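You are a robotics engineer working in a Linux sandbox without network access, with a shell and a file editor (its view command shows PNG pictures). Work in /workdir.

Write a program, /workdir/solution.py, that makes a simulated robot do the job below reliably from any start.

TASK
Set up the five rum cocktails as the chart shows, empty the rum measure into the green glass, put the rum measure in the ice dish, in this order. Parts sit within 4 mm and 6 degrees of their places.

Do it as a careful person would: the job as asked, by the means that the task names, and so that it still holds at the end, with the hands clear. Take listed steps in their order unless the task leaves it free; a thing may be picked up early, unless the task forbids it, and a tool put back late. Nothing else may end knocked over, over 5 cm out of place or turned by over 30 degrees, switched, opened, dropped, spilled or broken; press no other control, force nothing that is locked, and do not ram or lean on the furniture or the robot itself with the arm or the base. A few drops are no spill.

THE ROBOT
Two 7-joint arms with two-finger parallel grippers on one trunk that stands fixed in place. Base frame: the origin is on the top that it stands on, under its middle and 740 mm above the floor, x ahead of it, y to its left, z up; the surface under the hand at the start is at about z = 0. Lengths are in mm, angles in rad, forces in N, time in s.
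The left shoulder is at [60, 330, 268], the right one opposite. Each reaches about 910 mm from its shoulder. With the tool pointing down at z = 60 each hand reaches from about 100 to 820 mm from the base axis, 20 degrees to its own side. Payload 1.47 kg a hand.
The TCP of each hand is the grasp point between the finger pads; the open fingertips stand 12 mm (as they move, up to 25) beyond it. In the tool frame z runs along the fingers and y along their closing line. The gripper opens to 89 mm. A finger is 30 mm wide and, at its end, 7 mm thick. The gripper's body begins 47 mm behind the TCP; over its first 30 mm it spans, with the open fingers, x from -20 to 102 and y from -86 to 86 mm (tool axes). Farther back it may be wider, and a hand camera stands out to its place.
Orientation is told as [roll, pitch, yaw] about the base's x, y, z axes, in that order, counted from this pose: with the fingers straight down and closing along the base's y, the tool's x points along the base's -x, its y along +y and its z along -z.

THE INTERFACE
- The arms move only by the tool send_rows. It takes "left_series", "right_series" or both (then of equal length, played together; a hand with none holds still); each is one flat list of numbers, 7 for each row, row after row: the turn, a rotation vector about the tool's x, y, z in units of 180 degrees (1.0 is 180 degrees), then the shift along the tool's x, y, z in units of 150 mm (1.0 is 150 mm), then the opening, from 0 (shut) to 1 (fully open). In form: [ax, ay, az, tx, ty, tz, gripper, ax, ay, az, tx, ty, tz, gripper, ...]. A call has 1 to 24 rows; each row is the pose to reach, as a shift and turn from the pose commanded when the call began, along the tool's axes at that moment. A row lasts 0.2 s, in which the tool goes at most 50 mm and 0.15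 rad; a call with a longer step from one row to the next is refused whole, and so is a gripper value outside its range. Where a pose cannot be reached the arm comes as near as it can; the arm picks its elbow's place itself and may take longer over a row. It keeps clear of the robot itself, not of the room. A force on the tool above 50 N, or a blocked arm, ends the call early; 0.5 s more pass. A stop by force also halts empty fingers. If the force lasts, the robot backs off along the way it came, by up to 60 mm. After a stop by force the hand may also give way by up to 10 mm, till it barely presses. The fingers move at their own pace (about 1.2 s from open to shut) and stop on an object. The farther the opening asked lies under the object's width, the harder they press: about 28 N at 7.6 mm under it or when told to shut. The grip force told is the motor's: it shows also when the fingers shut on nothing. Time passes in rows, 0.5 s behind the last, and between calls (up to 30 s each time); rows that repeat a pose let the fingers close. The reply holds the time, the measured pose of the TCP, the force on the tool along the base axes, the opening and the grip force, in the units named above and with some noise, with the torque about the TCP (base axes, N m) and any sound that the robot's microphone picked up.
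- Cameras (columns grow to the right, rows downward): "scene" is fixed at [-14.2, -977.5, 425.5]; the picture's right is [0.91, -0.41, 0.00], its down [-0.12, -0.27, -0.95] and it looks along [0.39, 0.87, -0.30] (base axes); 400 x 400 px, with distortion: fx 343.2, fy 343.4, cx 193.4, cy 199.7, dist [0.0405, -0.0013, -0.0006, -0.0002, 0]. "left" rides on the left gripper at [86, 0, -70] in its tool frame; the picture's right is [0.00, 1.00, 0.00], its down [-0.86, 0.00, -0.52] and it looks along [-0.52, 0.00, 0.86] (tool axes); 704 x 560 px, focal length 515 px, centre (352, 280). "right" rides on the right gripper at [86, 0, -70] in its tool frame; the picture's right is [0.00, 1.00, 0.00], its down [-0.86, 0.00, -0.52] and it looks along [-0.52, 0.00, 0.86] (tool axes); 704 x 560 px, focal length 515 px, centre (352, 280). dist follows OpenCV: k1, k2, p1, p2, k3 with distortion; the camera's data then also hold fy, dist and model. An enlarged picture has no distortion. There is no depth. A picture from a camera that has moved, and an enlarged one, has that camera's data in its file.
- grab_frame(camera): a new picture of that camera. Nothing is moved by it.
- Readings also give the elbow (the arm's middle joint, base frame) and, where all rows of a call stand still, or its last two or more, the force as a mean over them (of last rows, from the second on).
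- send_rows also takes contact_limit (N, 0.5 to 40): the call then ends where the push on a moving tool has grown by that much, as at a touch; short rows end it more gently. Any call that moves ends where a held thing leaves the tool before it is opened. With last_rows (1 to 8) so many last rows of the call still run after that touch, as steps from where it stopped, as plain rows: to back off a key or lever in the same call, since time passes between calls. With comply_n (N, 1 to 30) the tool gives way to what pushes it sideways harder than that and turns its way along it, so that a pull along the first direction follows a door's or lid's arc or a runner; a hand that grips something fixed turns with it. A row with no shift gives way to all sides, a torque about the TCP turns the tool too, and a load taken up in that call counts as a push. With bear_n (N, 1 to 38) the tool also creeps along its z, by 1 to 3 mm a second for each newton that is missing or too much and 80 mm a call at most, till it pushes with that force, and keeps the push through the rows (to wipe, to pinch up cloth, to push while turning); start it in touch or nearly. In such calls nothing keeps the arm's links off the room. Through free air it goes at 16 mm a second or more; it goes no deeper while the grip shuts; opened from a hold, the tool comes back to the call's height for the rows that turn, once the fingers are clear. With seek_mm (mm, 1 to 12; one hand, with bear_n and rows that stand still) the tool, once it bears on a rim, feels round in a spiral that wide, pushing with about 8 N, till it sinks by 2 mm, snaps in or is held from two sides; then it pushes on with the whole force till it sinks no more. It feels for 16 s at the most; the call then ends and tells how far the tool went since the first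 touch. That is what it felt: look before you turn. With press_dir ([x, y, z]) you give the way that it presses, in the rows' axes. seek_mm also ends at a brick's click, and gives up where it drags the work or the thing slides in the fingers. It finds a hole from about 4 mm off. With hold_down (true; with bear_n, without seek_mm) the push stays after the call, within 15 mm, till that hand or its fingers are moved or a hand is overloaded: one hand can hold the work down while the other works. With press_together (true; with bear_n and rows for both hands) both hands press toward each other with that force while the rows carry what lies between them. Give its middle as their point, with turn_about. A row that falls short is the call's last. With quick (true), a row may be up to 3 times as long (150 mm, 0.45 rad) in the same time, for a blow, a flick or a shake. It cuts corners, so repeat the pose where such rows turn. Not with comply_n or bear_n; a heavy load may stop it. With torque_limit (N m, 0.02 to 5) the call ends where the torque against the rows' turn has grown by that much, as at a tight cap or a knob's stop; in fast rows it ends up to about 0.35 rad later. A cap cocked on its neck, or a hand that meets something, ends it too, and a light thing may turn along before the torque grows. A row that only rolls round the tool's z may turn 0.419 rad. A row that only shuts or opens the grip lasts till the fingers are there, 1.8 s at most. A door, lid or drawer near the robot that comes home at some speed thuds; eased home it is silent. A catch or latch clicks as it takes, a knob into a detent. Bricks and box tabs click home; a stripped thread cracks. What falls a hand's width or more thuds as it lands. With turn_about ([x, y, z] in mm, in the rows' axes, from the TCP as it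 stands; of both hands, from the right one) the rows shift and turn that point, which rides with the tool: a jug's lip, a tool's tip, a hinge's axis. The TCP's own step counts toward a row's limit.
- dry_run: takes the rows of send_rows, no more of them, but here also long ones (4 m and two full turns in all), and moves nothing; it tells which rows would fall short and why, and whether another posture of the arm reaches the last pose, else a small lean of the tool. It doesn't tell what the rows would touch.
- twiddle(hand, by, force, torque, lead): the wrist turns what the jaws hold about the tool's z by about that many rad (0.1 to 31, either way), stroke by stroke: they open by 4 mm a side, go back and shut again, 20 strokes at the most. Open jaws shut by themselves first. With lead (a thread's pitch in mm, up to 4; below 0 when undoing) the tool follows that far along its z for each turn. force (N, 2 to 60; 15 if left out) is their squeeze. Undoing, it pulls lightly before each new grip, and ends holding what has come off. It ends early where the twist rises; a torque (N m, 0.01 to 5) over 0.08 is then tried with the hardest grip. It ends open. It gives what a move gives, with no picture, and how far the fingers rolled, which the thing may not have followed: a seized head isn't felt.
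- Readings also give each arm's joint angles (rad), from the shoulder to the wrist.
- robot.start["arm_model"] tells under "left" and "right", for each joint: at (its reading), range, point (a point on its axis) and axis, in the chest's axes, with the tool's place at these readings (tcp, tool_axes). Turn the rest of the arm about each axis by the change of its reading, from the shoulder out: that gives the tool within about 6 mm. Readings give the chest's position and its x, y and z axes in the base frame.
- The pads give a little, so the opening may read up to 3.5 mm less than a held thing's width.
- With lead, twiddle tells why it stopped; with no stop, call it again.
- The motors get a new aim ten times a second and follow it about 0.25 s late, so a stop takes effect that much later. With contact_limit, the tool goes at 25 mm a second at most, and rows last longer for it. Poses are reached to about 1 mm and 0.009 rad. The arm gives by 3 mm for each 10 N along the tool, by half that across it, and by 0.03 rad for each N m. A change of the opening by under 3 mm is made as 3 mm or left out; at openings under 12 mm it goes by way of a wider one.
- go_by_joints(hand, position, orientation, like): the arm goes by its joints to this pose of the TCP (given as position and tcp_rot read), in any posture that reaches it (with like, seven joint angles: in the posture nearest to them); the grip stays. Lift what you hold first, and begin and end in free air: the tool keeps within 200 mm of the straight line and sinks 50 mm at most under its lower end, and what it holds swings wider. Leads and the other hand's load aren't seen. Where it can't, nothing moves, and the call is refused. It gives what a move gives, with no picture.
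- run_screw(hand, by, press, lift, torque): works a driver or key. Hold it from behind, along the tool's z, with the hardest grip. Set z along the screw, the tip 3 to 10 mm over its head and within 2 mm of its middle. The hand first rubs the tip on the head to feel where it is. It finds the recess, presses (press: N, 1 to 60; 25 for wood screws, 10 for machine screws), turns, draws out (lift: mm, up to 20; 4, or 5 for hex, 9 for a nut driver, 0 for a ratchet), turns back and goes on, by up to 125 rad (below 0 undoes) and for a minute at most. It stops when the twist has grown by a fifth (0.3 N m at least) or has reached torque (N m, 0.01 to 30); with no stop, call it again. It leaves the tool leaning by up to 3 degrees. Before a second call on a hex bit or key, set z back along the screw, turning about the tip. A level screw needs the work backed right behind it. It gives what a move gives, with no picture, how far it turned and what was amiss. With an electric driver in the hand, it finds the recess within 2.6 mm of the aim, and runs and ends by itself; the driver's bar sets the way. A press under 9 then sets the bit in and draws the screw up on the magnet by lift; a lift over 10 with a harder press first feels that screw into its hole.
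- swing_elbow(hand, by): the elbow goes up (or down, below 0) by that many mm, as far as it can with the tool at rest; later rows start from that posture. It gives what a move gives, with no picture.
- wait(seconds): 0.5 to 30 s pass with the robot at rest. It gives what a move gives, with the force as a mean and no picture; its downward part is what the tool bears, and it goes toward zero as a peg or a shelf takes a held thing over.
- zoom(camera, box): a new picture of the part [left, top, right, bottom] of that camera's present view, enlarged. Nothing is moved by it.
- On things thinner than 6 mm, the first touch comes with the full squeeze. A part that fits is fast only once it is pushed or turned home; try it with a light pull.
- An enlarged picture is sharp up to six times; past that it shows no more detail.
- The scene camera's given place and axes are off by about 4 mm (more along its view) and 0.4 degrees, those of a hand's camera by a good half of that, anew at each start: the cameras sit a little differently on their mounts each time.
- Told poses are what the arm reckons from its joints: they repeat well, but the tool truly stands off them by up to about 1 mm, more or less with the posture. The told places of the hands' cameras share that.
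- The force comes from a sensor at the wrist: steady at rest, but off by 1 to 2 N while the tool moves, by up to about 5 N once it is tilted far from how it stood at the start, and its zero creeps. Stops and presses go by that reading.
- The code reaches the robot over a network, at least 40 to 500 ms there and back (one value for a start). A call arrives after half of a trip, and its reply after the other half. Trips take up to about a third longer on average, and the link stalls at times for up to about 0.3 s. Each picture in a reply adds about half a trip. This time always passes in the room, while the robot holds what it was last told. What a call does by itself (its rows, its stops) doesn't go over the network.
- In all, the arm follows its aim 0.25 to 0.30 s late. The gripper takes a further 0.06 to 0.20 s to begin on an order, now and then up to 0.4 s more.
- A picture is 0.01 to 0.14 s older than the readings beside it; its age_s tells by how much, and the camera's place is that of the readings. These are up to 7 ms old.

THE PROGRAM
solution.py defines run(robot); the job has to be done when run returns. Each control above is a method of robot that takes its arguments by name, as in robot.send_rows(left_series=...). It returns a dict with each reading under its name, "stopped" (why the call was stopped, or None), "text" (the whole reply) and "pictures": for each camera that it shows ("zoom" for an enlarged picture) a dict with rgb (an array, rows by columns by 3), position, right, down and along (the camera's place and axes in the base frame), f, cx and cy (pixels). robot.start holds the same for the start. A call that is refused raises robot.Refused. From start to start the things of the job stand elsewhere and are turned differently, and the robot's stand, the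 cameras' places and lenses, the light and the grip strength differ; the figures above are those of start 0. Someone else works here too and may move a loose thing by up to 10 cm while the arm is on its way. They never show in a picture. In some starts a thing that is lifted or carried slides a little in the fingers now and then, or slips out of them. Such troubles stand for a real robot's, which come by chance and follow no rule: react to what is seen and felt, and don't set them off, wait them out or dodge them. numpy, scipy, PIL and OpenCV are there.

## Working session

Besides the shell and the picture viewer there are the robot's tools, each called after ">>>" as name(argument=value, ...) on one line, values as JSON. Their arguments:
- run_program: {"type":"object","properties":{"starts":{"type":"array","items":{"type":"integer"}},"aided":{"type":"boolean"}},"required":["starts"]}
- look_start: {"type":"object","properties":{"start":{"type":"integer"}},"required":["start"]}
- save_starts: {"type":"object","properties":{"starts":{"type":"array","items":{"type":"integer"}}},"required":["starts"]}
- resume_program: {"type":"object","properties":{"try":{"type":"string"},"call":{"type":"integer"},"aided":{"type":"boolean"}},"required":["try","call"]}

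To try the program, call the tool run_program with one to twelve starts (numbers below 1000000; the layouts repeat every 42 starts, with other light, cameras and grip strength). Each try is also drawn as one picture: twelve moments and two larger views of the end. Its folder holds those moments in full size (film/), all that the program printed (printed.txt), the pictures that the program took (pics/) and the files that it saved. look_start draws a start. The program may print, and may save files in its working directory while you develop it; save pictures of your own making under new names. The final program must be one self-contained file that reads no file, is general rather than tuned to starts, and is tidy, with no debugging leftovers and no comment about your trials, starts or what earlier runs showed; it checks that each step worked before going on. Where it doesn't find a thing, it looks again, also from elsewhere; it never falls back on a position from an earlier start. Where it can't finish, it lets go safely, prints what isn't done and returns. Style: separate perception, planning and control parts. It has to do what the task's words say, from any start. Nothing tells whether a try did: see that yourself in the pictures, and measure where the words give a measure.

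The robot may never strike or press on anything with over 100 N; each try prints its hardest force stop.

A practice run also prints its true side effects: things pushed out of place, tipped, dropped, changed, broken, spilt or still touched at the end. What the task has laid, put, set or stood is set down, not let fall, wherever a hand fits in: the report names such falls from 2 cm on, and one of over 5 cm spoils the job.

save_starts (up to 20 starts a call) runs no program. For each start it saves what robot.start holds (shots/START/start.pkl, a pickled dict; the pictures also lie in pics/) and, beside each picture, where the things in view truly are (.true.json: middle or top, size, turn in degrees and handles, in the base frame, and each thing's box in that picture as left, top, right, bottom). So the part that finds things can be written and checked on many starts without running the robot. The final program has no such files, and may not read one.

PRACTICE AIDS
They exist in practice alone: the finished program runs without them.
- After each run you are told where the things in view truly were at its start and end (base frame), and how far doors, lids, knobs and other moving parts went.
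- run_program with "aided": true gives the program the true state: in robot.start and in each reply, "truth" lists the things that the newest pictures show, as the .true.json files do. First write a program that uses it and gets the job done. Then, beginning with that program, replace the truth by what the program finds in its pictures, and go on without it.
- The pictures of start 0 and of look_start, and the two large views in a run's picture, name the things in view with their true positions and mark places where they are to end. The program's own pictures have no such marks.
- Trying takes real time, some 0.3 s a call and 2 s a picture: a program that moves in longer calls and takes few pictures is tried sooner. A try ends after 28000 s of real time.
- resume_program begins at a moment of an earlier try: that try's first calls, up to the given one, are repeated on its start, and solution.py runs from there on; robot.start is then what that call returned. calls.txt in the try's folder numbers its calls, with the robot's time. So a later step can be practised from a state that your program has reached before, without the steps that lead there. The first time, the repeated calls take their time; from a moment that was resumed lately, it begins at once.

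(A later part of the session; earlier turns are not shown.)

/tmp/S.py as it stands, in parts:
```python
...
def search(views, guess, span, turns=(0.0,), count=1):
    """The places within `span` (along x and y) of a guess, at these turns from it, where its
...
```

```bash
cd /workdir; cat src/2b_find.py
```

```text
def slab(profile):
    """The corners of a slice of fruit with this profile (x, z)."""
    return np.array([(x, side * FRUIT_THICKNESS / 2, z) for x, z in profile for side in (-1, 1)])


def wheel(kind):
    width, height, _ = FRUIT_SIZES[kind]
    return slab(ring(width / 2, 0, 0, height - width / 2)[:, :2])


def cone(kind, margin=0.0):
    """The corners of a vessel's outside."""
    height, radius, foot_radius = VESSELS[kind]
    return np.vstack([ring(radius + margin, height), ring(foot_radius + margin, 0)])


def ice_block():
    shrunk = box(*[(-ICE_SIDE / 2 + 3, ICE_SIDE / 2 - 3)] * 2, (3, ICE_SIDE - 3))
    ball = box(*[(-1, -0.4, 0.4, 1)] * 3)
    return (shrunk[:, None] + 3 * ball / np.linalg.norm(ball, axis=1)[:, None]).reshape(-1, 3)


WEDGE = [(-10.8, 0), (10.8, 0), *((x, 44 - x**2 / 95) for x in np.linspace(-25, 25, 13))]
WELLS = WELL_PITCH * np.arange(-2, 3)  # along the board
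SLOTS = box((0,), RACK_PITCH * np.arange(-2, 3), (RACK_FLOOR,))
MODELS = {  # solids with their shades, and the height at which most of their edges lie
    "glass": ([(ring(GLASS_RADIUS, GLASS_HEIGHT), -1),
               (ring(2 * RIM_RADIUS - GLASS_RADIUS, GLASS_HEIGHT), 1)], GLASS_HEIGHT),
    "measure": ([(ring(MEASURE_RADIUS, MEASURE_HEIGHT), 0),
                 (ring(MEASURE_RADIUS - 1.2, MEASURE_HEIGHT), 0)], MEASURE_HEIGHT),
    "board": ([(plate(BOARD_HALF, BOARD_TOP), 0)]
              + [(plate(LABEL_HALF, BOARD_TOP, x, LABEL_OFFSET), 0) for x in WELLS]
              + [(ring(WELL_RADIUS, BOARD_TOP, x, WELL_OFFSET), -1) for x in WELLS],
              BOARD_TOP),
    "dish": ([(plate((DISH_HALF, DISH_HALF), DISH_TOP - 0.7, rounding=12), 0)], DISH_TOP),
    "rack": ([(plate(RACK_HALF, RACK_FLOOR), 1)], RACK_FLOOR),
    "ice": ([(ice_block(), 0)], ICE_SIDE / 2),
    "lying glass": ([(ring(FOOT_RADIUS, 0), 0), (ring(26.1, GLASS_FLOOR), 0), (cone("glass"), 0)],
                    0.0),
    "lying measure": ([(cone("measure"), 0)], 0.0),
    "pineapple": ([(slab(WEDGE), 0)], 25.0),
    **{kind: ([(wheel(kind), 0)], 25.0) for kind in ("lime", "lemon", "orange")},
}
FLOORS = {  # the edges that show when one looks into a vessel
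    "glass": [(ring(24.2, 11.7), 0), (ring(25.9, 15.0), 0)],
    "measure": [(ring(MEASURE_FOOT_RADIUS - 1, 2.5), 0)],
}
SYMMETRY = {"board": 2 * np.pi, "rack": np.pi, "dish": np.pi / 2, "ice": np.pi / 2}
# How well the pictures have to bear a model out.
FOUND_FROM_AFAR = {"glass": 0.42, "measure": 0.44, "board": 0.68, "dish": 0.53, "rack": 0.5}
FOUND_CLOSE_UP = {"glass": 0.33, "measure": 0.33, "board": 0.5, "dish": 0.4, "rack": 0.3,
                  "ice": 0.33, **dict.fromkeys(FRUIT_SIZES, 0.4)}
QUARTER_TURNS = np.radians(np.arange(-42, 45, 6))
GLASS_HUES = {"green": (92, 16), "blue": (235, 30), "orange": (23, 4.5), "yellow": (46, 8),
              "red": (6, 6)}  # middle and spread, in degrees
RIND_COLOURS = {"lime": (135, 182, 52), "lemon": (242, 224, 96), "orange": (239, 170, 88),
                "pineapple": (215, 166, 76), None: (205, 195, 170)}


def body_of(thing):
    """The corners of a convex solid that covers a thing, in its own axes."""
    return cone(thing.kind, 1.0) if thing.kind in VESSELS else MODELS[thing.kind][0][0][0]


def top_view(view, middle, size, cell):
    """The picture laid onto the level plane through `middle` (rows along x), and where it is
    clear."""
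    corner = middle - view.eye - cell * np.array([*size, 0])
    seen = view.axes @ np.column_stack([(0, cell, 0), (cell, 0, 0), corner])
    pixels = view.camera.focal * seen[:2] + np.outer(view.camera.middle, seen[2])
    warp = np.vstack([pixels, seen[2]])
    colours, clear = (cv2.warpPerspective(image, warp, (2 * size[1] + 1, 2 * size[0] + 1),
                                          flags=cv2.INTER_LINEAR | cv2.WARP_INVERSE_MAP)
                      for image in (view.rgb, view.clear))
    return colours, clear > 0.99


def edge_field(views, middle, size, cell):
    """The edges in a level plane as the views agree on them: the cosine and sine of twice their
    direction, weighted by their clearness, and how much of each cell is in sight."""
    total = np.zeros((2 * size[0] + 1, 2 * size[1] + 1, 3), np.float32)
    for view in views:
        colours, clear = top_view(view, middle, size, cell)
        clear = cv2.erode(clear.astype(np.uint8), np.ones((3, 3)))
        left, top, width, height = cv2.boundingRect(clear)
        part = np.s_[max(top - 3, 0):top + height + 3, max(left - 3, 0):left + width + 3]
        along_x = cv2.Sobel(colours[part], -1, 0, 1, scale=0.25)
        along_y = cv2.Sobel(colours[part], -1, 1, 0, scale=0.25)
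        xx, yy, xy = (cv2.GaussianBlur((a * b).sum(2), (0, 0), 0.8)
                      for a, b in ((along_x, along_x), (along_y, along_y), (along_x, along_y)))
        scale = clear[part] / (xx + yy + 14.0**2)
        total[part] += np.dstack([(yy - xx) * scale, -2 * xy * scale, clear[part]])
    total /= np.maximum(total[..., 2:], 1)
    return total


def peaks(scores, count, apart):
    """The indices of the best peaks above 0, `apart` cells from each other."""
    left, found = scores.copy(), []
    for _ in range(count):
        x, y = np.unravel_index(left.argmax(), left.shape)
        if left[x, y] <= 0:
            break
        found.append((x, y))
        cv2.circle(left, (int(y), int(x)), int(apart), 0, -1)
    return found


def search(views, guess, span, turns=(0.0,), count=1):
    """The places within `span` (along x and y) of a guess, at these turns from it, where its
    outline best matches the edges."""
    solids, height = MODELS[guess.shape]
    middle, eye = guess.foot + height * UP, views[0].eye
    cell = max(0.5, min(view.pixel_size(middle) for view in views))
    merged = 3 if guess.kind in ("board", "dish", "rack") else 2 if guess.lean else 1
    outlines = []
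    for turn in turns:
        turned = replace(guess, yaw=guess.yaw + turn)
        points, directions, _ = views[0].outline(
            [(turned.placed(corners), shade) for corners, shade in solids], 2.0 * merged)
        rays = np.stack([points, points + 0.1 * directions]) - eye
        ends = (eye - middle + rays * (middle[2] - eye[2]) / rays[..., 2:])[..., :2]
        outlines.append((ends[0] / (cell * merged), 2 * np.arctan2(*(ends[1] - ends[0]).T[::-1])))
    reach = int(max(np.abs(cells).max() for cells, _ in outlines)) + 2
    half = np.ceil(np.broadcast_to(span, 2) / (cell * merged)).astype(int)
    edges = edge_field(views, middle, (half + reach) * merged, cell)
    edges = cv2.split(cv2.blur(edges, (merged, merged))[::merged, ::merged])
    best, best_turn = np.zeros((2, *2 * half + 1))
    for turn, (cells, angles) in zip(turns, outlines):
        sums = []
        for layer, weights in zip(edges, (np.cos(angles), np.sin(angles), 1.0)):
            kernel = np.zeros((2 * reach + 1, 2 * reach + 1), np.float32)
            np.add.at(kernel, tuple(cells.round().astype(int).T + reach), weights)
            sums.append(cv2.filter2D(layer, -1, kernel)[reach:-reach, reach:-reach])
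        scores = (sums[0] + sums[1]) / (sums[2] + 0.3 * len(cells))
        best, best_turn = np.maximum(best, scores), np.where(scores > best, turn, best_turn)
    return [(replace(guess, yaw=guess.yaw + best_turn[peak],
                     foot=guess.foot + [*(peak - half) * cell * merged, 0]), best[peak])
            for peak in peaks(best, count, 12 / (cell * merged))]


def fit_thing(view, thing, reaches=(5, 3, 2, 1.5)):
    leeway = (3, 3, 1, 0, 0, 0.1 if thing.kind in SYMMETRY else 0.0)
    if thing.lean:
        leeway = (1.5, 3, 3, 0.1, 0.03, 0)
    return align(view, MODELS[thing.shape][0], thing.foot, thing.axes, leeway, reaches)


def refined(views, thing):
    """A thing fitted in each view that shows it, and how well these views bear it out."""
    fits = [fit_thing(view, thing) for view in views]
    visible, support = np.array([(fit.visible, fit.support) for fit in fits]).T
    weights = (visible * support) ** 4 + 1e-12
    foot = np.average([fit.origin for fit in fits], 0, weights)
    turn = np.average([wrap(yaw_of(fit.axes) - thing.yaw) for fit in fits], 0, weights)
    merit = np.average(support, 0, visible**2 + 1e-9) * min(visible.max() / 0.5, 1)
    return replace(thing, foot=at_height(foot, thing.foot[2]), yaw=thing.yaw + turn), merit


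def colours_at(views, points):
    """The colours of the points in every view that shows them."""
    seen = [view.sample(view.rgb, pixels)[view.sample(view.clear, pixels) > 0.99]
            for view in views for pixels in [view.project(points)]]
    return np.vstack([*seen, np.zeros((1, 3), np.float32)])


def hues_at(views, points):
    """Their hues, in degrees, and their saturations."""
    return cv2.cvtColor(colours_at(views, points)[None] / 255, cv2.COLOR_RGB2HSV)[0].T[:2]


def colour_votes(view, glass):
    """How many spots of a glass's floor show each of the five colours. Spots that glare washes
    out have no vote, and those seen through the wall, which adds the counter's hue, a small one."""
    spots = glass.foot + np.vstack([ring(r, GLASS_FLOOR, corners=r) for r in (7, 14, 19)])
    at_rim = spots + (view.eye - spots) * (GLASS_HEIGHT - GLASS_FLOOR) / (view.eye - spots)[:, 2:]
    direct = np.linalg.norm((at_rim - glass.foot)[:, :2], axis=1) < RIM_RADIUS - 3
    middle, spread = np.array([GLASS_HUES[name] for name in COLOURS]).T[..., None]
    votes = np.zeros(len(COLOURS))
    for chosen, weight in ((direct, 1.0), (~direct, 0.15)):
        if chosen.any():
            hue, saturation = hues_at([view], spots[chosen])
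            likeness = np.exp(-0.5 * (wrap(hue - middle, 360) / spread) ** 2)
            votes += weight * (likeness / (likeness.sum(0) + 0.05)) @ (saturation > 0.2)
    return votes


def paleness(views, thing):
    """The share of a thing's top that is greyer or whiter than the wooden counter about it."""
    def saturations(halves, z):
        grid = box(*(np.linspace(-half, half, 9) for half in halves), (0,))
        points = at_height(thing.middle, z) + grid @ upright(thing.yaw).T
        return hues_at(views, points[[z > 0 or thing.gap_to(point) > 10 for point in points]])[1]

    *halves, radius, top = thing.outline
    halves = np.add(halves, radius)
    own, about = saturations(0.7 * halves, top), saturations(halves + 14, 0)
    return float(np.mean(own[:, None] < about - 0.15))


def sparkle(views, middle, span):
    """How much fine texture there is in a level plane, in 1 mm cells about `middle`. Ice has
    much of it. Steep views count most, and places that glare washes out hardly at all."""
    total, weight = 0.0, 0.02
    for view in views:
        colours, clear = top_view(view, middle, (span, span), 1.0)
        detail = ((colours - cv2.medianBlur(colours.astype(np.uint8), 9)) ** 2).sum(2)
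        lit = cv2.blur((colours.min(2) < 240).astype(np.float32), (15, 15))
        steepness = (view.eye - middle)[2] / np.linalg.norm(view.eye - middle)
        trust = clear * (lit + 0.05) * steepness**6
        total, weight = total + trust * detail / (detail + 8.0**2), weight + trust
    return total / weight


def sparkle_of(views, block):
    return float(sparkle(views, block.foot + ICE_SIDE / 2 * UP, 13).mean())


def candidates(views, kind, count, middle, span):
    """What looks like things of a kind, with how much it does, best first."""
    turns = np.arange(0, SYMMETRY.get(kind, 0.01), np.radians(2 if kind == "board" else 4))
    found = []
    for guess, _ in search(views, Thing(kind, middle), span, turns, count):
        thing, merit = refined(views, guess)
        if kind in ("dish", "rack", "measure"):
            merit *= min(0.2 + paleness(views, thing), 1)
        found.append((thing, merit))
    return sorted(found, key=lambda pair: -pair[1])


def find_ice(views, middle, yaw, reach, count):
    """Ice blocks that lie within a square about `middle`, the clearest first."""
    span = int(1.42 * reach)
    offsets = box(*[np.arange(-span, span + 1)] * 2, (0,)).reshape(2 * span + 1, -1, 3)
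    inside = np.abs(offsets @ upright(yaw)).max(2) <= reach
    scores = sparkle(views, middle + ICE_SIDE / 2 * UP, span)
    scores = cv2.blur((scores - np.median(scores[inside])) * inside, (31, 31))
    print("  ice peaks", [round(float(scores[x, y]), 2) for x, y in peaks(scores + 1, 4, 34)])  #dev
    nearest = min(views, key=lambda view: level_distance(view.eye, middle))
    blocks = []
    for x, y in peaks(scores - 0.09, count, 1.1 * ICE_SIDE):
        guess = Thing("ice", middle + offsets[x, y], yaw)
        blocks += [block for block, _ in search([nearest], guess, 4, QUARTER_TURNS)] or [guess]
    return blocks


def fruit_shapes(views, rack):
    """For each kind of fruit, how well its outline fits what stands in each of the slots."""
    racks = [(view, fit_thing(view, rack)) for view in views]
    racks = [(view, fit) for view, fit in racks if fit.visible >= 0.5 and fit.support >= 0.4]
    shapes = {kind: np.zeros(len(SLOTS)) for kind in FRUIT_SIZES}
    for (view, base), kind in product(racks, FRUIT_SIZES):
        fits = [align(view, MODELS[kind][0], base.origin + base.axes @ slot, base.axes,
                      (0.5, 0.5, 0.3, 0, 0, 0), (2, 1.5)) for slot in SLOTS]
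        shapes[kind] += [fit.support * fit.visible / len(racks) for fit in fits]
    return {**shapes, None: np.full(len(SLOTS), 0.3 * bool(racks))}


def rind_colour(views, rack, slot):
    """The colour of what stands in a slot, by its most vivid spots: glare whitens the others."""
    arc = box(np.linspace(-19, 19, 15), (-1.5, 0, 1.5), (42,))
    arc[:, 2] -= arc[:, 0] ** 2 / 24
    colours = colours_at(views, rack.placed(slot + arc))
    vividness = np.ptp(colours, axis=1)
    return np.median(colours[vividness >= np.quantile(vividness, 0.75)], 0)


def find_fruit(views, rack, kinds):
    """Fruit of these kinds in the rack's slots, told apart by outline and colour."""
    colours = np.array([rind_colour(views, rack, slot) for slot in SLOTS])
    kinds = [*kinds, *[None] * (len(SLOTS) - len(kinds))]
    unlike = colours[:, None] - [RIND_COLOURS[kind] for kind in kinds]
    unlike = np.linalg.norm(unlike - 0.4 * unlike.mean(2, keepdims=True), axis=2)
    shapes = fruit_shapes(views, rack)
    costs = unlike / 60 - np.array([shapes[kind] for kind in kinds]).T / 0.08
    return [Thing(kinds[column], rack.point(*SLOTS[row]), rack.yaw)
            for row, column in zip(*optimize.linear_sum_assignment(costs))
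            if kinds[column] and np.ptp(colours[row]) > 35]


def new_things(world, views, kind, count, area):
    """Things of a kind within an area that stand clear of all that is known, best first."""
    known = [thing for thing in world.things if not (thing.served and kind == "board")]
    found = []
    for thing, merit in candidates(views, kind, count, *area):
        gap = min((other.gap_to(thing.foot) for other in known + found), default=np.inf)
        print("cand", kind, thing.foot[:2], round(merit, 2), gap > 18) if merit > 0.3 else 0  #dev
        on_chart = kind not in VESSELS and thing.foot[0] > CHART_FOOT
        if merit >= FOUND_FROM_AFAR[kind] and gap > 18 and not on_chart:
            found.append(thing)
    return found


def add_unmoved(world, views):
    """Add the missing things that are still about where they were last seen."""
    for was in list(world.last_seen.values()):
        if was.name in STANDING and not was.lean:
            for thing, merit in candidates(views, was.kind, 1, was.foot, 25.0):
                print("unmoved", was.name, thing.foot - was.foot, round(merit, 2))  #dev
                level = abs(world.floor_at(thing.foot, VESSEL_SIZE) - thing.foot[2]) < 5
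                if merit >= FOUND_FROM_AFAR[was.kind] and level:
                    world.add(replace(was, foot=thing.foot, yaw=thing.yaw))


def add_glasses(world, views, area):
    """Glasses are told apart by their colours; one that shows none may be the only one left."""
    colours = [colour for colour in COLOURS if not world.get(f"{colour} glass")]
    glasses = colours and new_things(world, views, "glass", 14, area)[:len(COLOURS)]
    if not glasses:
        return
    all_votes = np.array([sum(colour_votes(view, glass) for view in views) for glass in glasses])
    votes = all_votes[:, [COLOURS.index(colour) for colour in colours]]
    print("colours", colours, votes.round().astype(int).tolist())  #dev
    rows, columns = optimize.linear_sum_assignment(np.sqrt(votes), maximize=True)
    sure = votes[rows, columns] >= 3
    one_left = len(glasses) == len(colours) == sure.sum() + 1
    for row, column, shown in zip(rows, columns, sure):
        if shown or (one_left and all_votes[row].sum() < 10):
            world.add(replace(glasses[row], colour=colours[column]))


def add_ice_blocks(world, views):
    dish = world.get("dish")
    if dish and not world.load_of(dish):
        count = world.unserved("ice") - len(world.loose("ice"))
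        for block in find_ice(views, dish.point(0, 0, DISH_FLOOR), dish.yaw, 54, count):
            world.add(block)


def add_fruit(world, views):
    """If a piece is missing from the rack, all are told apart anew. One view is not enough for
    that: an empty slot looks much like a pale slice seen edge on."""
    rack = world.get("rack")
    kinds = [kind for kind in FRUIT_SIZES for _ in range(world.unserved(kind))]
    if rack and len(views) > 1 and len(world.load_of(rack)) < len(kinds):
        known, found = world.load_of(rack), find_fruit(views, rack, kinds)
        if len(found) > len(known):
            world.things = [thing for thing in world.things if thing not in known]
            for fruit in found:
                world.add(fruit)


def complete(world, views, area):
    """Add to the world what it lacks and the views show within an area (middle, span)."""
    add_unmoved(world, views)
    for kind in ("board", "dish", "rack"):
        if not world.get(kind):
            for thing in new_things(world, views, kind, 4, area)[:1]:
                world.add(thing)
    add_glasses(world, views, area)
    if not world.get("measure"):
        for measure in new_things(world, views, "measure", 14, area)[:1]:
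            world.add(measure)
    add_ice_blocks(world, views)
    add_fruit(world, views)


def tiles(views, area, size):
    """Squares that cover an area, each with the view that shows it best."""
    middle, span = area
    counts = np.ceil(np.broadcast_to(span, 2) / size - 0.5).astype(int)
    for tile in middle + size * box(*(range(-count, count + 1) for count in counts), (0,)):
        spots = tile + size * box(*[np.linspace(-0.5, 0.5, 5)] * 2, (0,))
        shares = [view.sample(view.clear, view.project(spots)).mean() for view in views]
        best = np.argmax([share * (view.eye[2] / np.linalg.norm(view.eye - tile)) ** 2
                          for view, share in zip(views, shares)])
        if shares[best] > 0.2:
            yield tile, views[best]


def lifted(thing, view, by):
    """What looks the same in a view but lies higher."""
    ray = view.eye - thing.foot
    return replace(thing, foot=thing.foot + ray * by / ray[2])


def without_known(world, view):
    """A copy of a view that leaves out the known things, but not what may lie on the board or
    in the dish."""
    view = copy(view)
    view.clear = view.clear.copy()
    for thing in world.things:
        if thing.kind == "board":
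            for x in WELLS:
                view.hide(thing.placed(plate(LABEL_HALF, BOARD_TOP, x, LABEL_OFFSET)), 2)
        elif thing.kind == "rack":
            view.hide(thing.placed(np.vstack([plate(RACK_HALF, z) for z in (0, RACK_TOP)])), 2)
        elif thing.kind != "dish":
            view.hide(thing.placed(body_of(thing)), 2)
    return view


def stands_out(views, lying):
    """How much a lying measure, or the coloured base of a lying glass, is of one colour, the
    right one, and unlike what is about it."""
    def colours(view, xs, ys, zs):
        return colours_at([view], lying.placed(box(xs, ys, zs)))

    height, _, radius = VESSELS[lying.kind]
    length = GLASS_FLOOR if lying.kind == "glass" else height
    along, top = np.linspace(0.2, 0.8, 4) * length, np.linspace(-0.7, 0.7, 9) * radius
    scores = []
    for view in views:
        own = np.vstack([colours(view, [-np.sqrt(radius**2 - y**2)], [y], along)[:-1] for y in top])
        if len(own) < 18:
            continue
        about = [colours(view, [0], [side * (radius + 9)], along) for side in (-1, 1)]
        about += [colours(view, [-radius], top, [z]) for z in (-7, length + 7)]
        colour = np.median(own, 0)
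        contrast = np.mean([min(np.median(np.linalg.norm(others - colour, axis=1)) / 45, 1)
                            for others in about])
        hue, saturation = cv2.cvtColor(own[None] / 255, cv2.COLOR_RGB2HSV)[0].T[:2]
        right = saturation < 0.45
        if lying.colour:
            middle, spread = GLASS_HUES[lying.colour]
            right = (np.abs(wrap(hue - middle - 5, 360)) < spread + 14) & (saturation > 0.25)
        scores.append(contrast * right.mean())
    return float(np.mean(scores or 0))


def find_lying(world, views, area, vessel):
    """What looks like a vessel that has fallen over, the likeliest first."""
    guesses = []
    for tile, view in tiles(views, area, 160):
        lying = replace(vessel, foot=tile, lean=0.0).fallen_over()
        for guess, score in search([view], lying, 84, np.radians(np.arange(0, 360, 6)), 12):
            guess = lifted(guess, view, world.floor_at(guess.point(0, 0, 20), 60))
            guesses.append((score * stands_out(views, guess), guess))
    fits = [refined(views, guess) for _, guess in sorted(guesses, key=lambda pair: -pair[0])[:8]]
    fits = [(merit * stands_out(views, thing), thing) for thing, merit in fits]
    print("  lying", [(thing.middle.round().tolist(), round(merit, 2)) for merit, thing in fits])  #dev
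    return [thing for merit, thing in sorted(fits, key=lambda pair: -pair[0]) if merit > 0.15]


def find_on_top(world, views, area, vessel):
    """What looks like a vessel that stands on the board or in the dish."""
    found = []
    for guess, _ in candidates(views, vessel.kind, 4, area[0] + WELL_FLOOR * UP, area[1]):
        floor = world.floor_at(guess.foot, VESSEL_SIZE)
        thing, merit = refined(views, Thing(vessel.kind, at_height(guess.foot, floor), 0.0,
                                            vessel.colour))
        print("  on top", thing.foot, round(merit, 2))  #dev
        if floor and merit >= FOUND_FROM_AFAR[vessel.kind]:
            found.append(thing)
    return found


def find_stray_ice(world, views, area):
    """What looks like a block of ice anywhere in an area, the likeliest first."""
    guesses = []
    for tile, view in tiles(views, area, 160):
        scores = cv2.blur(sparkle(views, tile + ICE_SIDE / 2 * UP, 100), (27, 27))
        for x, y in peaks(scores[16:-16, 16:-16] - 0.1, 3, ICE_SIDE):
            guess = Thing("ice", tile + [x - 84, y - 84, 0])
            guess = lifted(guess, view, world.floor_at(guess.foot, ICE_SIDE))
            guesses += [(score * sparkle_of(views, block), block)
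                        for block, score in search([view], guess, 9, QUARTER_TURNS)]
    print("  stray", [(thing.foot.round().tolist(), round(float(merit), 2)) for merit, thing in sorted(guesses, key=lambda pair: -pair[0])[:4]])  #dev
    return [block for _, block in sorted(guesses, key=lambda pair: -pair[0])
            if block.foot[0] < CHART_FOOT + 50]


def find_fallen(world, views, area, name):
    """Guesses at where a missing vessel or block of ice has fallen, to be looked at closely."""
    was, views = world.last_seen.get(name), [without_known(world, view) for view in views]
    if name == "ice":
        glasses = [thing for thing in world.things if thing.kind == "glass" and thing.served
                   and not world.served_with(thing, "ice")]
        return [Thing("ice", glass.foot + GLASS_FLOOR * UP, served=True) for glass in glasses
                if was and glass.gap_to(was.foot) < 40] + find_stray_ice(world, views, area)[:3]
    if was and was.kind in VESSELS:
        return find_on_top(world, views, area, was) + find_lying(world, views, area, was)[:3]
    return []


def outline_in(view, thing):
    return view.outline([(thing.placed(corners), 0) for corners, _ in MODELS[thing.shape][0]])[0]


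def in_sight(view, thing):
    """Whether a view would show enough of a thing's outline to locate it."""
    share = np.mean(view.sample(view.clear, view.project(outline_in(view, thing))) > 0.99)
    return share >= (0.08 if thing.kind == "board" else 0.3)


def dazzled(view, thing):
    """Whether glare washes out the thing's place, as where the dish mirrors a lamp."""
    return np.mean(colours_at([view], outline_in(view, thing)).min(1) > 235) > 0.35


def close_fits(view, thing):
    """Fits of a thing to a close view, from the starts that suit it."""
    if thing.kind in FRUIT_SIZES:  # a wide search would slide along a slice seen edge on
        return [fit_thing(view, replace(thing, foot=thing.point(*shift)))
                for shift in box((0, -2, 2), (0, -1.5, 1.5), (0,))]
    if thing.kind in ("board", "dish", "rack"):
        return [fit_thing(view, thing, (*wide, 5, 3, 2, 1.5)) for wide in ((), (8,), (12, 8))]
    if thing.kind == "ice" and thing.served:
        return [fit_thing(view, replace(thing, foot=thing.point(*shift), yaw=thing.yaw + turn))
                for turn in QUARTER_TURNS for shift in [(0, 0), *ring(2, 0, corners=4)]]
    turns = np.radians(np.arange(-12, 13, 3)) if thing.kind == "ice" or thing.lean else (0.0,)
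    guesses = [guess for guess, _ in search([view], thing, 10, turns)] or [thing]
    if thing.shape == "glass" and thing.foot[2] == BOARD_TOP:  # it may lean on a well's edge
        rim = [(corners - GLASS_HEIGHT * UP, shade) for corners, shade in MODELS["glass"][0]]
        return [align(view, rim, guess.point(0, 0, GLASS_HEIGHT), guess.axes,
                      (3, 3, 4, 0.1, 0.1, 0), (12, 8, 5, 3, 2)) for guess in (thing, *guesses)]
    return [fit_thing(view, guess) for guess in guesses]


def locate(view, thing):
    """The thing as a close view shows it, or None if it is not about where it should be."""
    fit = max(close_fits(view, thing), key=lambda fit: fit.support)
    found = replace(thing, foot=at_height(fit.origin, thing.foot[2]), yaw=yaw_of(fit.axes))
    alike = True
    if thing.kind == "ice" and (thing.served or fit.visible > 0.6):
        # Glare may leave nothing of a block but its outline.
        alike = fit.support > 0.45 or sparkle_of([view], found) > (0.5 if thing.served else 0.12)
    elif thing.lean:
        alike = stands_out([view], found) > 0.3
        print("  stands out", round(stands_out([view], found), 2))  #dev
    print("  loc", thing.name, fit.origin - thing.foot, round(np.degrees(wrap(found.yaw - thing.yaw)), 1), f"s{fit.support:.2f} m{sparkle_of([view], found):.2f} v{fit.visible:.2f}")  #dev
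    return found if fit.support >= FOUND_CLOSE_UP[thing.kind] and alike else None


def ice_yaw(view, block):
    """The turn of a block in a glass, from straight above. Its pale corners, reaching out over
    the coloured floor, tell that better than its bumpy outline."""
    angles, radii = np.arange(144) * np.pi / 72, np.linspace(17, 20, 9)
    spots = block.point(0, 0, ICE_SIDE - 3) + radii[:, None, None] * bearing(angles)
    colours = view.sample(view.rgb, view.project(spots))
    saturation = cv2.cvtColor(colours / 255, cv2.COLOR_RGB2HSV)[..., 1]
    turn = wrap(np.angle((saturation * np.exp(4j * angles)).sum()) / 4 - block.yaw, np.pi / 2)
    return block.yaw + turn if abs(turn) < np.radians(8) else block.yaw


def held_fit(view, kind, foot, axes, full):
    """Fit a glass or the measure that is held, given how it sat before (in the tool's axes).
    It can only have slid between the pads and turned about their closing line. If it is full,
    its floor is hidden, and a turn does not show."""
    rim = MODELS[kind][1] * UP
    edges, turns = (MODELS[kind][0], ()) if full else (MODELS[kind][0] + FLOORS[kind], (-0.1, 0.1))
    solids = [(corners - rim, shade) for corners, shade in edges]
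    leeway = (2, 0.7, 2, 0.02, 0 if full else 0.06, 0)

    def from_start(slide, turn):
        turned = view.tool @ axes @ Rotation.from_rotvec([0, turn, 0]).as_matrix()
        origin = view.tcp + view.tool @ (foot + axes @ (rim + slide))
        return align(view, solids, origin, turned, leeway, (8, 4, 2))

    def merit(slide, fit):
        return fit.support - 0.03 * slide.any() - 0.002 * np.linalg.norm(slide)

    fits = [(slide, from_start(slide, 0)) for slide in box((0, -4, 4), (0,), range(-30, 19, 3))]
    fits = sorted(fits, key=lambda pair: -merit(*pair))[:4]
    fits += [(slide, from_start(slide, turn)) for slide, _ in fits for turn in turns]
    fit = max(fits, key=lambda pair: merit(*pair))[1]
    return replace(fit, origin=fit.origin - fit.axes @ rim)


def has_rum(view, fit):
    """Whether the edge of a liquid shows on the wall of the measure that this fit has found."""
    edges = [ring(np.interp(z, (0, MEASURE_HEIGHT), (MEASURE_FOOT_RADIUS, MEASURE_RADIUS)) - 1.2, z)
             for z in range(14, 46, 4)]
    fits = [align(view, [(edge, 0)], fit.origin, fit.axes, (1, 1, 1, 0, 0, 0), (3, 2))
            for edge in edges]
    print("  rum", round(max(fit.support for fit in fits), 2))  #dev
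    return max(fit.support for fit in fits) > 0.25
```

```bash
cd /workdir; sed -n 12,70p runs/051_start13/log.txt | cut -c1-330; ls runs/051_start13/pics | head -40; cat /tmp/m.py
```

```text
[30] cand rack [ 400.38 -343.42] 0.82 True
[30] cand rack [ 387.94 -341.59] 0.6 False
[30] cand rack [ 376.13 -339.93] 0.59 False
[30] cand rack [ 424.78 -347.02] 0.43 False
[30] cand glass [356.98 101.33] 0.88 True
[30] cand glass [ 415.09 -220.51] 0.85 True
[30] cand glass [ 391.93 -126.76] 0.84 True
[30] cand glass [365.6  193.79] 0.81 True
[30] cand glass [419.06 -23.93] 0.79 True
[30] colours ['green', 'blue', 'orange', 'yellow', 'red'] [[0, 0, 2, 1, 75], [12, 0, 0, 21, 0], [60, 0, 0, 4, 0], [0, 55, 0, 0, 1], [8, 0, 2, 44, 0]]
[30] cand measure [231.45 374.1 ] 0.62 True
[30]   ice peaks [0.64, 0.59, 0.29, 0.07]
[30] found board 213 -21 99; dish 397 419 84; rack 400 -343 82; red glass 357 101 0; green glass 392 -127 0; blue glass 366 194 0; yellow glass 419 -24 0; measure 231 374 0; ice 424 386 84; ice 370 450 90; ice 365 393 78; orange 468 -353 82; lemon 434 -348 82; lime 400 -343 82; pineapple 367 -338 82; lime 333 -334 82
[41]   ELBOW 383 159 539
[59]   ELBOW 387 155 537
[66] cand glass [ 415.09 -220.7 ] 0.93 True
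[66] cand glass [365.56 193.96] 0.9 False
[66] cand glass [ 391.88 -126.6 ] 0.9 False
[66] cand glass [356.8  101.16] 0.89 False
[66] cand glass [419.11 -24.13] 0.84 False
[66] colours ['orange'] [[0]]
[66] found board 213 -21 99; dish 397 419 84; rack 400 -343 82; red glass 357 101 0; green glass 392 -127 0; blue glass 366 194 0; yellow glass 419 -24 0; measure 231 374 0; ice 424 386 84; ice 370 450 90; ice 365 393 78; orange 468 -353 82; lemon 434 -348 82; lime 400 -343 82; pineapple 367 -338 82; lime 333 -334 82
[66] Trouble: there is no sign of the orange glass.
[74]   ELBOW 449 69 513
[89]   ELBOW 448 70 512
[96] cand glass [357.42 101.21] 0.88 False
[96] cand glass [ 415.43 -220.41] 0.85 True
[96] cand glass [ 392.18 -126.74] 0.84 False
[96] cand glass [366.06 193.68] 0.81 False
[96] cand glass [419.44 -24.11] 0.79 False
[96] colours ['orange'] [[0]]
[96] found board 213 -21 99; dish 397 419 84; rack 400 -343 82; red glass 357 101 0; green glass 392 -127 0; blue glass 366 194 0; yellow glass 419 -24 0; measure 231 374 0; ice 424 386 84; ice 370 450 90; ice 365 393 78; orange 468 -353 82; lemon 434 -348 82; lime 400 -343 82; pineapple 367 -338 82; lime 333 -334 82
[107]   ELBOW 388 154 536
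[125]   ELBOW 388 154 536
[132] cand glass [ 415.31 -220.87] 0.92 True
[132] cand glass [365.35 193.98] 0.9 False
[132] cand glass [ 391.95 -126.85] 0.9 False
[132] cand glass [356.86 101.32] 0.89 False
[132] cand glass [419.43 -24.19] 0.83 False
[132] colours ['orange'] [[0]]
[132] found board 213 -21 99; dish 397 419 84; rack 400 -343 82; red glass 357 101 0; green glass 392 -127 0; blue glass 366 194 0; yellow glass 419 -24 0; measure 231 374 0; ice 424 386 84; ice 370 450 90; ice 365 393 78; orange 468 -353 82; lemon 434 -348 82; lime 400 -343 82; pineapple 367 -338 82; lime 333 -334 82
[132] Trouble: there is no sign of the orange glass.
[140]   ELBOW 449 69 513
[155]   ELBOW 448 69 513
[162] cand glass [357.23 101.13] 0.87 False
[162] cand glass [ 415.45 -220.24] 0.85 True
[162] cand glass [ 392.06 -126.66] 0.85 False
[162] cand glass [365.89 193.39] 0.8 False
[162] cand glass [419.28 -24.01] 0.8 False
[162] colours ['orange'] [[0]]
[162] found board 213 -21 99; dish 397 419 84; rack 400 -343 82; red glass 357 101 0; green glass 392 -127 0; blue glass 366 194 0; yellow glass 419 -24 0; measure 231 374 0; ice 424 386 84; ice 370 450 90; ice 365 393 78; orange 468 -353 82; lemon 434 -348 82; lime 400 -343 82; pineapple 367 -338 82; lime 333 -334 82
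[173]   ELBOW 387 155 535
[191]   ELBOW 386 156 538
[198] cand glass [ 415.14 -220.61] 0.91 True
[198] cand glass [365.6  193.94] 0.91 False
[198] cand glass [ 391.95 -126.61] 0.9 False
[198] cand glass [356.79 101.12] 0.89 False
[198] cand glass [419.18 -24.14] 0.84 False
[198] colours ['orange'] [[0]]
000_left.json
000_left.png
000_right.json
000_right.png
000_scene.json
000_scene.png
005_left.json
005_left.png
008_left.json
008_left.png
012_left.json
012_left.png
018_left.json
018_left.png
025_right.json
025_right.png
030_right.json
030_right.png
033_right.json
033_right.png
037_right.json
037_right.png
044_left.json
044_left.png
047_left.json
047_left.png
052_left.json
052_left.png
056_left.json
056_left.png
059_left.json
059_left.png
066_right.json
066_right.png
069_right.json
069_right.png
074_right.json
074_right.png
077_right.json
077_right.png
import cv2,numpy as np,glob,sys
run,k,cols=sys.argv[1],float(sys.argv[2]),int(sys.argv[3])
fs=[glob.glob(f'/workdir/runs/{run}/pics/{int(n):03d}_*.png')[0] for n in sys.argv[4:]]
ims=[cv2.putText(cv2.imread(f),f.split('/')[-1][:-4],(10,30),0,1,(255,0,0),2) for f in fs]
ims+=[ims[0]*0]*(-len(ims)%cols)
cv2.imwrite('/tmp/o.png',cv2.resize(np.vstack([np.hstack(ims[i:i+cols]) for i in range(0,len(ims),cols)]),None,fx=k,fy=k,interpolation=cv2.INTER_AREA))
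```

```bash
cd /workdir; python3 /tmp/m.py 051_start13 0.6 3 8 12 18 25 30 33; cat src/2a_core.py | sed -n 1,260p
```

```text
# ======================================================================================
# Perception
# ======================================================================================


def ring(radius, z, x=0.0, y=0.0, corners=48):
    return radius * bearing(np.arange(corners) * 2 * np.pi / corners) + [x, y, z]


def plate(half, z, x=0.0, y=0.0, rounding=0.0):
    """The corners of a level rectangle."""
    round_ = ring(rounding, z, x, y, 32)
    angles = (np.arange(32) + 0.5) * np.pi / 16
    return round_ + np.sign(bearing(angles)) * [half[0] - rounding, half[1] - rounding, 0]


def box(xs, ys, zs):
    return np.array([(x, y, z) for x in xs for y in ys for z in zs], float)


@dataclass
class Camera:
    """A hand's camera: its place and its axes (rows: right, down, along) in the tool's axes."""

    place: np.ndarray
    axes: np.ndarray
    focal: float
    middle: np.ndarray

    @staticmethod
    def as_told(picture, tcp, tool):
        axes = np.array([picture[name] for name in ("right", "down", "along")])
        return Camera(tool.T @ (picture["position"] - tcp), axes @ tool, picture["f"],
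                      np.array([picture["cx"], picture["cy"]]) - 0.5)


class View:
    """A picture of a hand's camera, and where it was taken from."""

    def __init__(self, rgb, camera, tcp, tool):
        self.camera, self.tcp, self.tool = camera, tcp, tool
        self.eye, self.axes = tcp + tool @ camera.place, camera.axes @ tool.T
        self.rgb = cv2.GaussianBlur(np.asarray(rgb, np.float32), (0, 0), 0.6)
        self.clear = np.pad(np.ones(np.subtract(self.rgb.shape[:2], 4), np.float32), 2)

    def project(self, points):
        """The pixels of points; those behind the camera come to lie far outside the picture."""
        seen = (points - self.eye) @ self.axes.T
        rays = seen[..., :2] / np.maximum(seen[..., 2:], 1.0)
        return np.clip(self.camera.middle + self.camera.focal * rays, -1e4, 1e4)

    def hide(self, points, margin=4):
        """Leave out what a convex solid covers."""
        hull = cv2.convexHull(self.project(points).round().astype(np.int32))
        cv2.fillConvexPoly(self.clear, hull, 0)
        cv2.polylines(self.clear, [hull], True, 0, 2 * margin)

    def hide_fingers(self, opening):
        tip, half = tip_reach(opening), opening / 2
        for side in (-1, 1):
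            for reach_x, thickness, backs in ((15, 8, (1, 30)), (15, 9, (17, 45)),
                                              (14, 22, (38, 60))):
                part = box((-reach_x, reach_x), (side * half, side * (half + thickness)),
                           tip - np.array(backs))
                self.hide(self.tcp + part @ self.tool.T)

    def sample(self, image, pixels):
        grid = pixels.reshape(len(pixels), -1, 2).astype(np.float32)
        values = cv2.remap(image, grid, None, cv2.INTER_LINEAR)
        return values.reshape(pixels.shape[:-1] + image.shape[2:])

    def pixel_size(self, point):
        return max(float((point - self.eye) @ self.axes[2]), 40.0) / self.camera.focal

    def outline(self, solids, step=6.0):
        """Points along the silhouettes of convex solids, about `step` pixels apart.

        A solid is its corners and its shade: 1 if it is lighter than what surrounds it, -1 if
        darker, else 0. Returns the points, the silhouette's direction there, and the shades.
        """
        points, directions, shades = [], [], []
        for corners, shade in solids:
            pixels = self.project(corners)
            order = [0, 1]
            if len(corners) > 2:
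                order = cv2.convexHull(pixels.astype(np.float32), returnPoints=False)[:, 0]
                order = [*order, order[0]]
            legs = np.linalg.norm(np.diff(pixels[order], axis=0), axis=1)
            run = np.concatenate([[0], np.cumsum(legs + 1e-6)])
            count = int(np.clip(run[-1] / step, 4, 300))
            at = (np.arange(count) + 0.5) * run[-1] / count
            leg = np.searchsorted(run, at) - 1
            direction = np.diff(corners[order], axis=0)[leg]
            share = (at - run[leg]) / np.diff(run)[leg]
            points.append(corners[order][leg] + share[:, None] * direction)
            directions.append(direction / (np.linalg.norm(direction, axis=1, keepdims=True) + 1e-9))
            shades.append(np.full(count, shade))
        return np.vstack(points), np.vstack(directions), np.concatenate(shades)

    def edges_near(self, pixels, inward, shades, reach):
        """For each pixel, the offset of the clearest edge within reach, and its clearness."""
        offsets = np.arange(-reach - 1.5, reach + 1.75, 0.5)
        across = pixels[:, None] + offsets[:, None] * inward[:, None]
        along = (inward @ [[0, 1], [-1, 0]])[:, None]
        lines = [self.sample(self.rgb, across + shift * along) for shift in (-1.5, 0, 1.5)]
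        profile = np.mean(lines, 0)
        change = profile[:, 4:] - profile[:, :-4]
        strength = np.linalg.norm(change, axis=2)
        strength *= change.sum(2) * shades[:, None] >= 0
        before, here, after = strength[:, :-2], strength[:, 1:-1], strength[:, 2:]
        aslant = np.linalg.norm(lines[2] - lines[0], axis=2)[:, 3:-3]
        clearness = here**2 / (here**2 + 14.0**2 + aslant**2) * (here >= before) * (here > after)
        sharpness = np.maximum(2 * here - before - after, 1e-6)
        offsets = offsets[3:-3] + 0.25 * (after - before) / sharpness
        best = np.argmax(clearness * np.sqrt(here) * np.exp(-0.5 * (offsets / reach) ** 2), 1)
        rows = np.arange(len(best))
        return np.clip(offsets[rows, best], -reach, reach), clearness[rows, best]


@dataclass
class Fit:
    """Where a model lies in a view, and how well the picture bears it out."""

    origin: np.ndarray
    axes: np.ndarray
    support: float = 0.0  # the share of the visible outline that lies on an edge
    visible: float = 0.0  # the share of the outline that is in sight


def align(view, solids, origin, axes, leeway, reaches=(5, 3, 2, 1.5)):
    """Move a model onto the picture's edges. `leeway` tells how far it may be off at the
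    outset, along and about its own axes; `reaches` are the search widths in pixels."""
    leeway = np.array([*leeway, 0.4])  # the last unknown: blur makes dark things look thinner
    state, fit = np.zeros(7), Fit(origin, axes)
    for reach in reaches:
        placed = [(fit.origin + corners @ fit.axes.T, shade) for corners, shade in solids]
        points, directions, shades = view.outline(placed)
        seen = view.sample(view.clear, view.project(points)) > 0.99
        if seen.sum() < 8:
            return Fit(origin, axes)
        points, directions, shades = points[seen], directions[seen], shades[seen]
        pixels = view.project(points)
        inward = (view.project(points + 0.1 * directions) - pixels) @ [[0, 1], [-1, 0]]
        inward /= np.linalg.norm(inward, axis=1, keepdims=True) + 1e-9
        offsets, clearness = view.edges_near(pixels, inward, shades, reach)
        motions = [*axes.T, *(np.cross(axis, points - fit.origin) for axis in axes.T)]
        slopes = [((view.project(points + 1e-3 * motion) - pixels) * inward).sum(1) * 1e3
                  for motion in motions]
        slopes = np.stack([*slopes, shades], 1) * leeway
        wanted = offsets + slopes[:, :6] @ state[:6]
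        for width in np.geomspace(reach, max(reach / 3, 0.7), 5):
            misfit = wanted - slopes @ state
            weights = clearness / (1 + (misfit / width) ** 2) ** 2
            state = np.linalg.solve(slopes.T * weights @ slopes + 2 * np.eye(7),
                                    slopes.T @ (weights * wanted))
        motion = (state * leeway)[:6]
        support = np.mean(clearness * np.exp(-0.5 * ((wanted - slopes @ state) / 0.8) ** 2))
        fit = Fit(origin + axes @ motion[:3], axes @ Rotation.from_rotvec(motion[3:]).as_matrix(),
                  float(support), float(seen.mean()))
    return fit


FINGER_EDGES = np.array([  # the silhouette of a wide open finger, in the tool's axes
    [(15.0, 53.15, -24.0), (15.0, 53.05, -8.0)], [(15.0, 52.15, -4.0), (15.0, 52.15, 9.0)],
    [(15.0, 51.0, 10.5), (15.0, 47.5, 10.5)], [(11.0, 44.45, 10.55), (-10.0, 44.45, 10.5)],
    [(-14.1, 44.45, 6.0), (-14.1, 44.45, -15.0)],
])


def calibrated(camera, pictures):
    """Correct a camera's told place by where it sees the wide open fingers. In the mean of
    pictures from several places only the fingers are sharp."""
    view = View(np.mean(pictures, 0), camera, np.zeros(3), np.eye(3))
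    edges = [(edge, -1) for edge in (*FINGER_EDGES * [1, -1, 1], *FINGER_EDGES[:, ::-1])]
    leeway = (3, 3, 3, 0.004, 0.004, 0.004)
    fits = [align(view, edges, start, np.eye(3), leeway, (16, 8, 4, 2))
            for start in box((-4, 0, 4), (-2.5, 2.5), (0,))]
    fit = align(view, edges, max(fits, key=lambda fit: fit.support).origin, np.eye(3), leeway)
    if fit.support < 0.4:
        return None
    return replace(camera, place=fit.axes.T @ (camera.place - fit.origin),
                   axes=camera.axes @ fit.axes)
```

View /tmp/o.png

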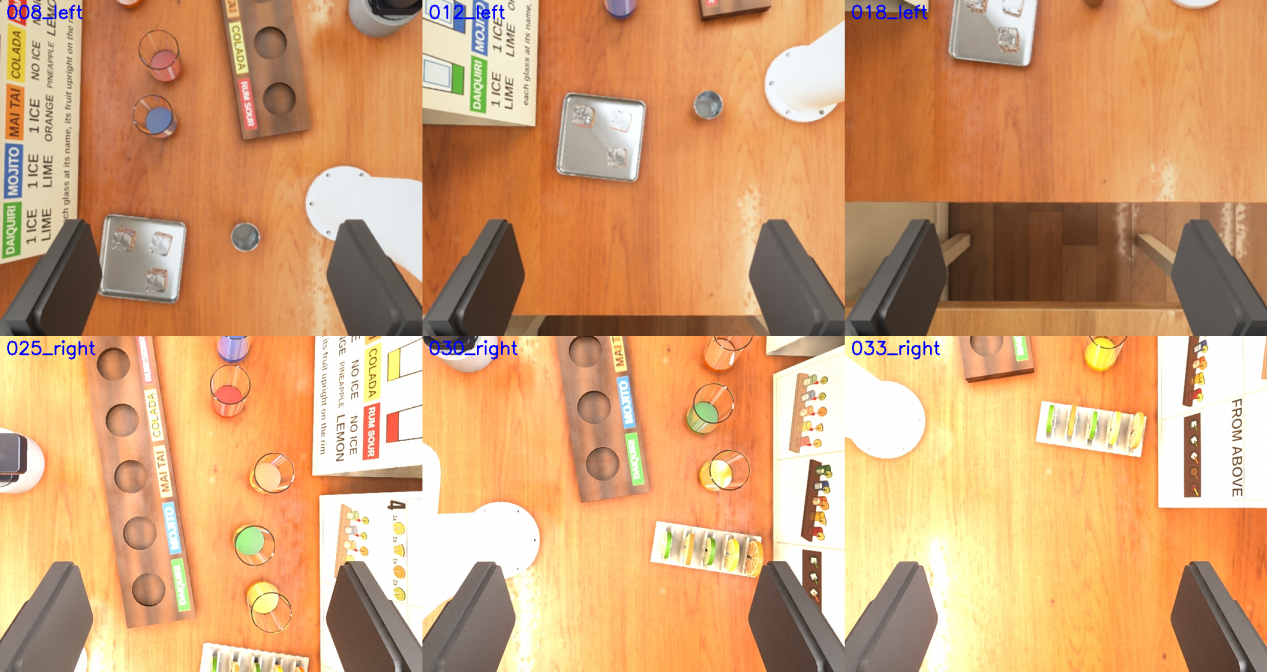

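```bash
cd /workdir; cat > /tmp/cv.py <<'E'
import glob,re,ast,numpy as np
from scipy import optimize
seen={}
for f in sorted(glob.glob('/workdir/runs/0[345]*/log.txt')):
    for l in open(f):
        m=re.search(r"colours (\[.*?\]) (\[\[.*\]\])",l)
        if m and len(ast.literal_eval(m[1]))==5:
            v=np.array(ast.literal_eval(m[2]))
            if len(v)==5: seen[f.split('/')[-2]]=v
            break
out=[]
for k,v in seen.items():
    r,c=optimize.linear_sum_assignment(np.sqrt(v),maximize=True)
    share=v[r,c]/np.maximum(v.sum(1),1)
    out.append((share.min(),k,v[r[np.argsort(c)]].tolist()))
print(len(out))
for o in sorted(out)[:14]: print(o)
E
python3 /tmp/cv.py; grep -n "that is the" runs/0[345]*/log.txt | head -20; sed -n 18,60p runs/051_start105/log.txt | cut -c1-200
```

```text
83
(np.float64(0.0), '033_start34', [[0, 0, 0, 2, 0], [0, 28, 0, 0, 2], [0, 0, 20, 0, 1], [0, 0, 3, 17, 0], [0, 0, 0, 0, 14]])
(np.float64(0.0), '041_start43', [[22, 0, 0, 1, 0], [0, 0, 1, 0, 2], [0, 0, 59, 1, 2], [0, 0, 0, 31, 0], [0, 0, 5, 0, 14]])
(np.float64(0.0), '050_start312', [[69, 0, 0, 1, 0], [0, 0, 0, 0, 1], [0, 0, 62, 1, 5], [0, 0, 0, 5, 0], [0, 0, 1, 0, 19]])
(np.float64(0.0), '051_start13', [[60, 0, 0, 4, 0], [0, 55, 0, 0, 1], [12, 0, 0, 21, 0], [8, 0, 2, 44, 0], [0, 0, 2, 1, 75]])
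(np.float64(0.0), '051_start312', [[71, 0, 0, 2, 0], [0, 0, 0, 0, 1], [0, 0, 44, 21, 0], [0, 0, 0, 5, 0], [0, 0, 1, 0, 17]])
(np.float64(0.13333333333333333), '051_start105', [[9, 0, 0, 2, 0], [0, 11, 0, 0, 1], [3, 0, 6, 36, 0], [15, 0, 0, 56, 0], [0, 0, 8, 0, 46]])
(np.float64(0.3333333333333333), '051_start28', [[10, 0, 0, 3, 0], [0, 2, 0, 0, 0], [1, 0, 4, 7, 0], [10, 0, 0, 22, 0], [0, 0, 14, 0, 23]])
(np.float64(0.4444444444444444), '044_start61', [[4, 0, 0, 5, 0], [0, 22, 1, 0, 3], [0, 0, 45, 16, 0], [0, 0, 0, 11, 0], [0, 0, 2, 0, 69]])
(np.float64(0.4473684210526316), '051_start4', [[19, 0, 0, 3, 0], [0, 51, 0, 0, 2], [0, 0, 17, 21, 0], [8, 0, 0, 17, 0], [0, 0, 7, 0, 33]])
(np.float64(0.5), '030_start18', [[69, 0, 0, 1, 0], [0, 1, 0, 0, 1], [0, 0, 64, 1, 3], [0, 0, 0, 5, 0], [0, 0, 2, 0, 19]])
(np.float64(0.5), '041_start18', [[67, 0, 0, 1, 0], [0, 1, 0, 0, 1], [0, 0, 63, 1, 4], [0, 0, 0, 5, 0], [0, 0, 2, 0, 20]])
(np.float64(0.5), '043_start49', [[28, 0, 0, 2, 0], [0, 10, 0, 0, 0], [0, 0, 1, 1, 0], [1, 0, 0, 29, 0], [0, 0, 0, 0, 5]])
(np.float64(0.5), '050_start238', [[25, 0, 0, 4, 0], [0, 1, 0, 0, 1], [0, 0, 40, 1, 1], [0, 0, 0, 23, 0], [0, 0, 4, 0, 40]])
(np.float64(0.5), '051_start238', [[25, 0, 0, 4, 0], [0, 1, 0, 0, 1], [0, 0, 37, 4, 0], [1, 0, 0, 20, 0], [0, 0, 4, 0, 39]])
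runs/051_start105/log.txt:54:[113] Trouble: that is the yellow glass.
runs/051_start105/log.txt:57:[119] Trouble: that is the yellow glass.
[29] cand glass [420.54 -49.69] 0.88 True
[29] colours ['green', 'blue', 'orange', 'yellow', 'red'] [[15, 0, 0, 56, 0], [3, 0, 6, 36, 0], [0, 0, 8, 0, 46], [0, 11, 0, 0, 1], [9, 0, 0, 2, 0]]
[29] cand measure [443.24 392.95] 0.64 True
[29]   ice peaks [0.53, 0.5, 0.48, 0.11]
[29] found board 222 72 269; dish 195 449 88; rack 377 -285 102; yellow glass 333 -158 0; orange glass 404 46 0; red glass 396 173 0; blue glass 418 294 0; green glass 421 -50 0; measure 443 393 0; ic
[31] plan right 0.0 2.29
[35]   loc green glass [-0.27  0.83  1.23] 0.0 s0.81 m0.32 v1.00
[37]   loc green glass [ 0.28 -0.24  0.98] 0.0 s0.83 m0.35 v1.00
[45]   held [0.82 0.   0.19] 0.0 s0.56
[46]   loc board [-0.72  0.27  0.87] 0.0 s0.82 m0.00 v0.37
[48]   loc board [ 0.22 -0.    0.07] 0.0 s0.80 m0.00 v0.31
[49]   held [0.86 0.   0.22] 0.1 s0.58
[53]   insert [0. 0. 0.] [-0.37  0.81 -0.2 ] [-0.2  0.5  0.1]
[56]   loc green glass [-0.43 -1.06  0.78] 0.0 s0.76 m0.31 v1.00
[56] == place_glass blue
[59] plan right 0.3 2.06
[63]   loc blue glass [-0.68  0.15  0.51] 0.0 s0.79 m0.09 v1.00
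[65]   loc blue glass [ 0.17 -0.08  0.89] 0.0 s0.89 m0.23 v1.00
[73]   held [-0.71  0.    2.23] 0.2 s0.50
[74]   loc board [-0.24 -0.05  0.14] 0.0 s0.81 m0.20 v0.52
[76]   loc board [ 0.03 -0.76 -0.62] -0.1 s0.74 m0.24 v0.34
[77]   held [-0.82  0.    2.4 ] 0.2 s0.53
[82]   insert [0. 0. 0.] [-0.    0.21 -0.5 ] [0.  0.4 0. ]
[85]   loc blue glass [-0.47 -0.05  0.73] 0.0 s0.86 m0.41 v1.00
[85] == place_glass orange
[91] plan right 0.0 2.33
[95]   loc orange glass [-0.36  0.99  1.33] 0.0 s0.80 m0.27 v1.00
[97]   loc orange glass [-10.02   5.53  -0.27] 0.0 s0.03 m0.13 v1.00
[97] Trouble: the orange glass is not where it was.
[105] unmoved orange glass [-9.81 23.96  0.  ] 0.08
[105] cand glass [349.9  117.08] 0.92 True
[105] cand glass [395.14 174.5 ] 0.87 False
[105] colours ['orange'] [[6]]
[105] found board 221 71 -91; dish 195 449 88; rack 377 -285 102; yellow glass 333 -158 0; red glass 396 173 0; measure 443 393 0; ice 166 480 82; ice 163 421 88; ice 226 476 94; orange 443 -270 102; 
[109] plan right 0.0 2.33
[113]   loc orange glass [ 0.44 -0.97  1.1 ] 0.0 s0.82 m0.26 v1.00
[113] Trouble: that is the yellow glass.
[115] plan right 0.0 2.23
[119]   loc orange glass [-0.13  0.43  1.41] 0.0 s0.78 m0.29 v1.00
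[119] Trouble: that is the yellow glass.
[121] plan right 0.0 2.33
[125]   loc orange glass [-0.12  0.08  1.13] 0.0 s0.81 m0.25 v1.00
[127]   loc orange glass [0.3  0.26 0.86] 0.0 s0.73 m0.25 v1.00
```

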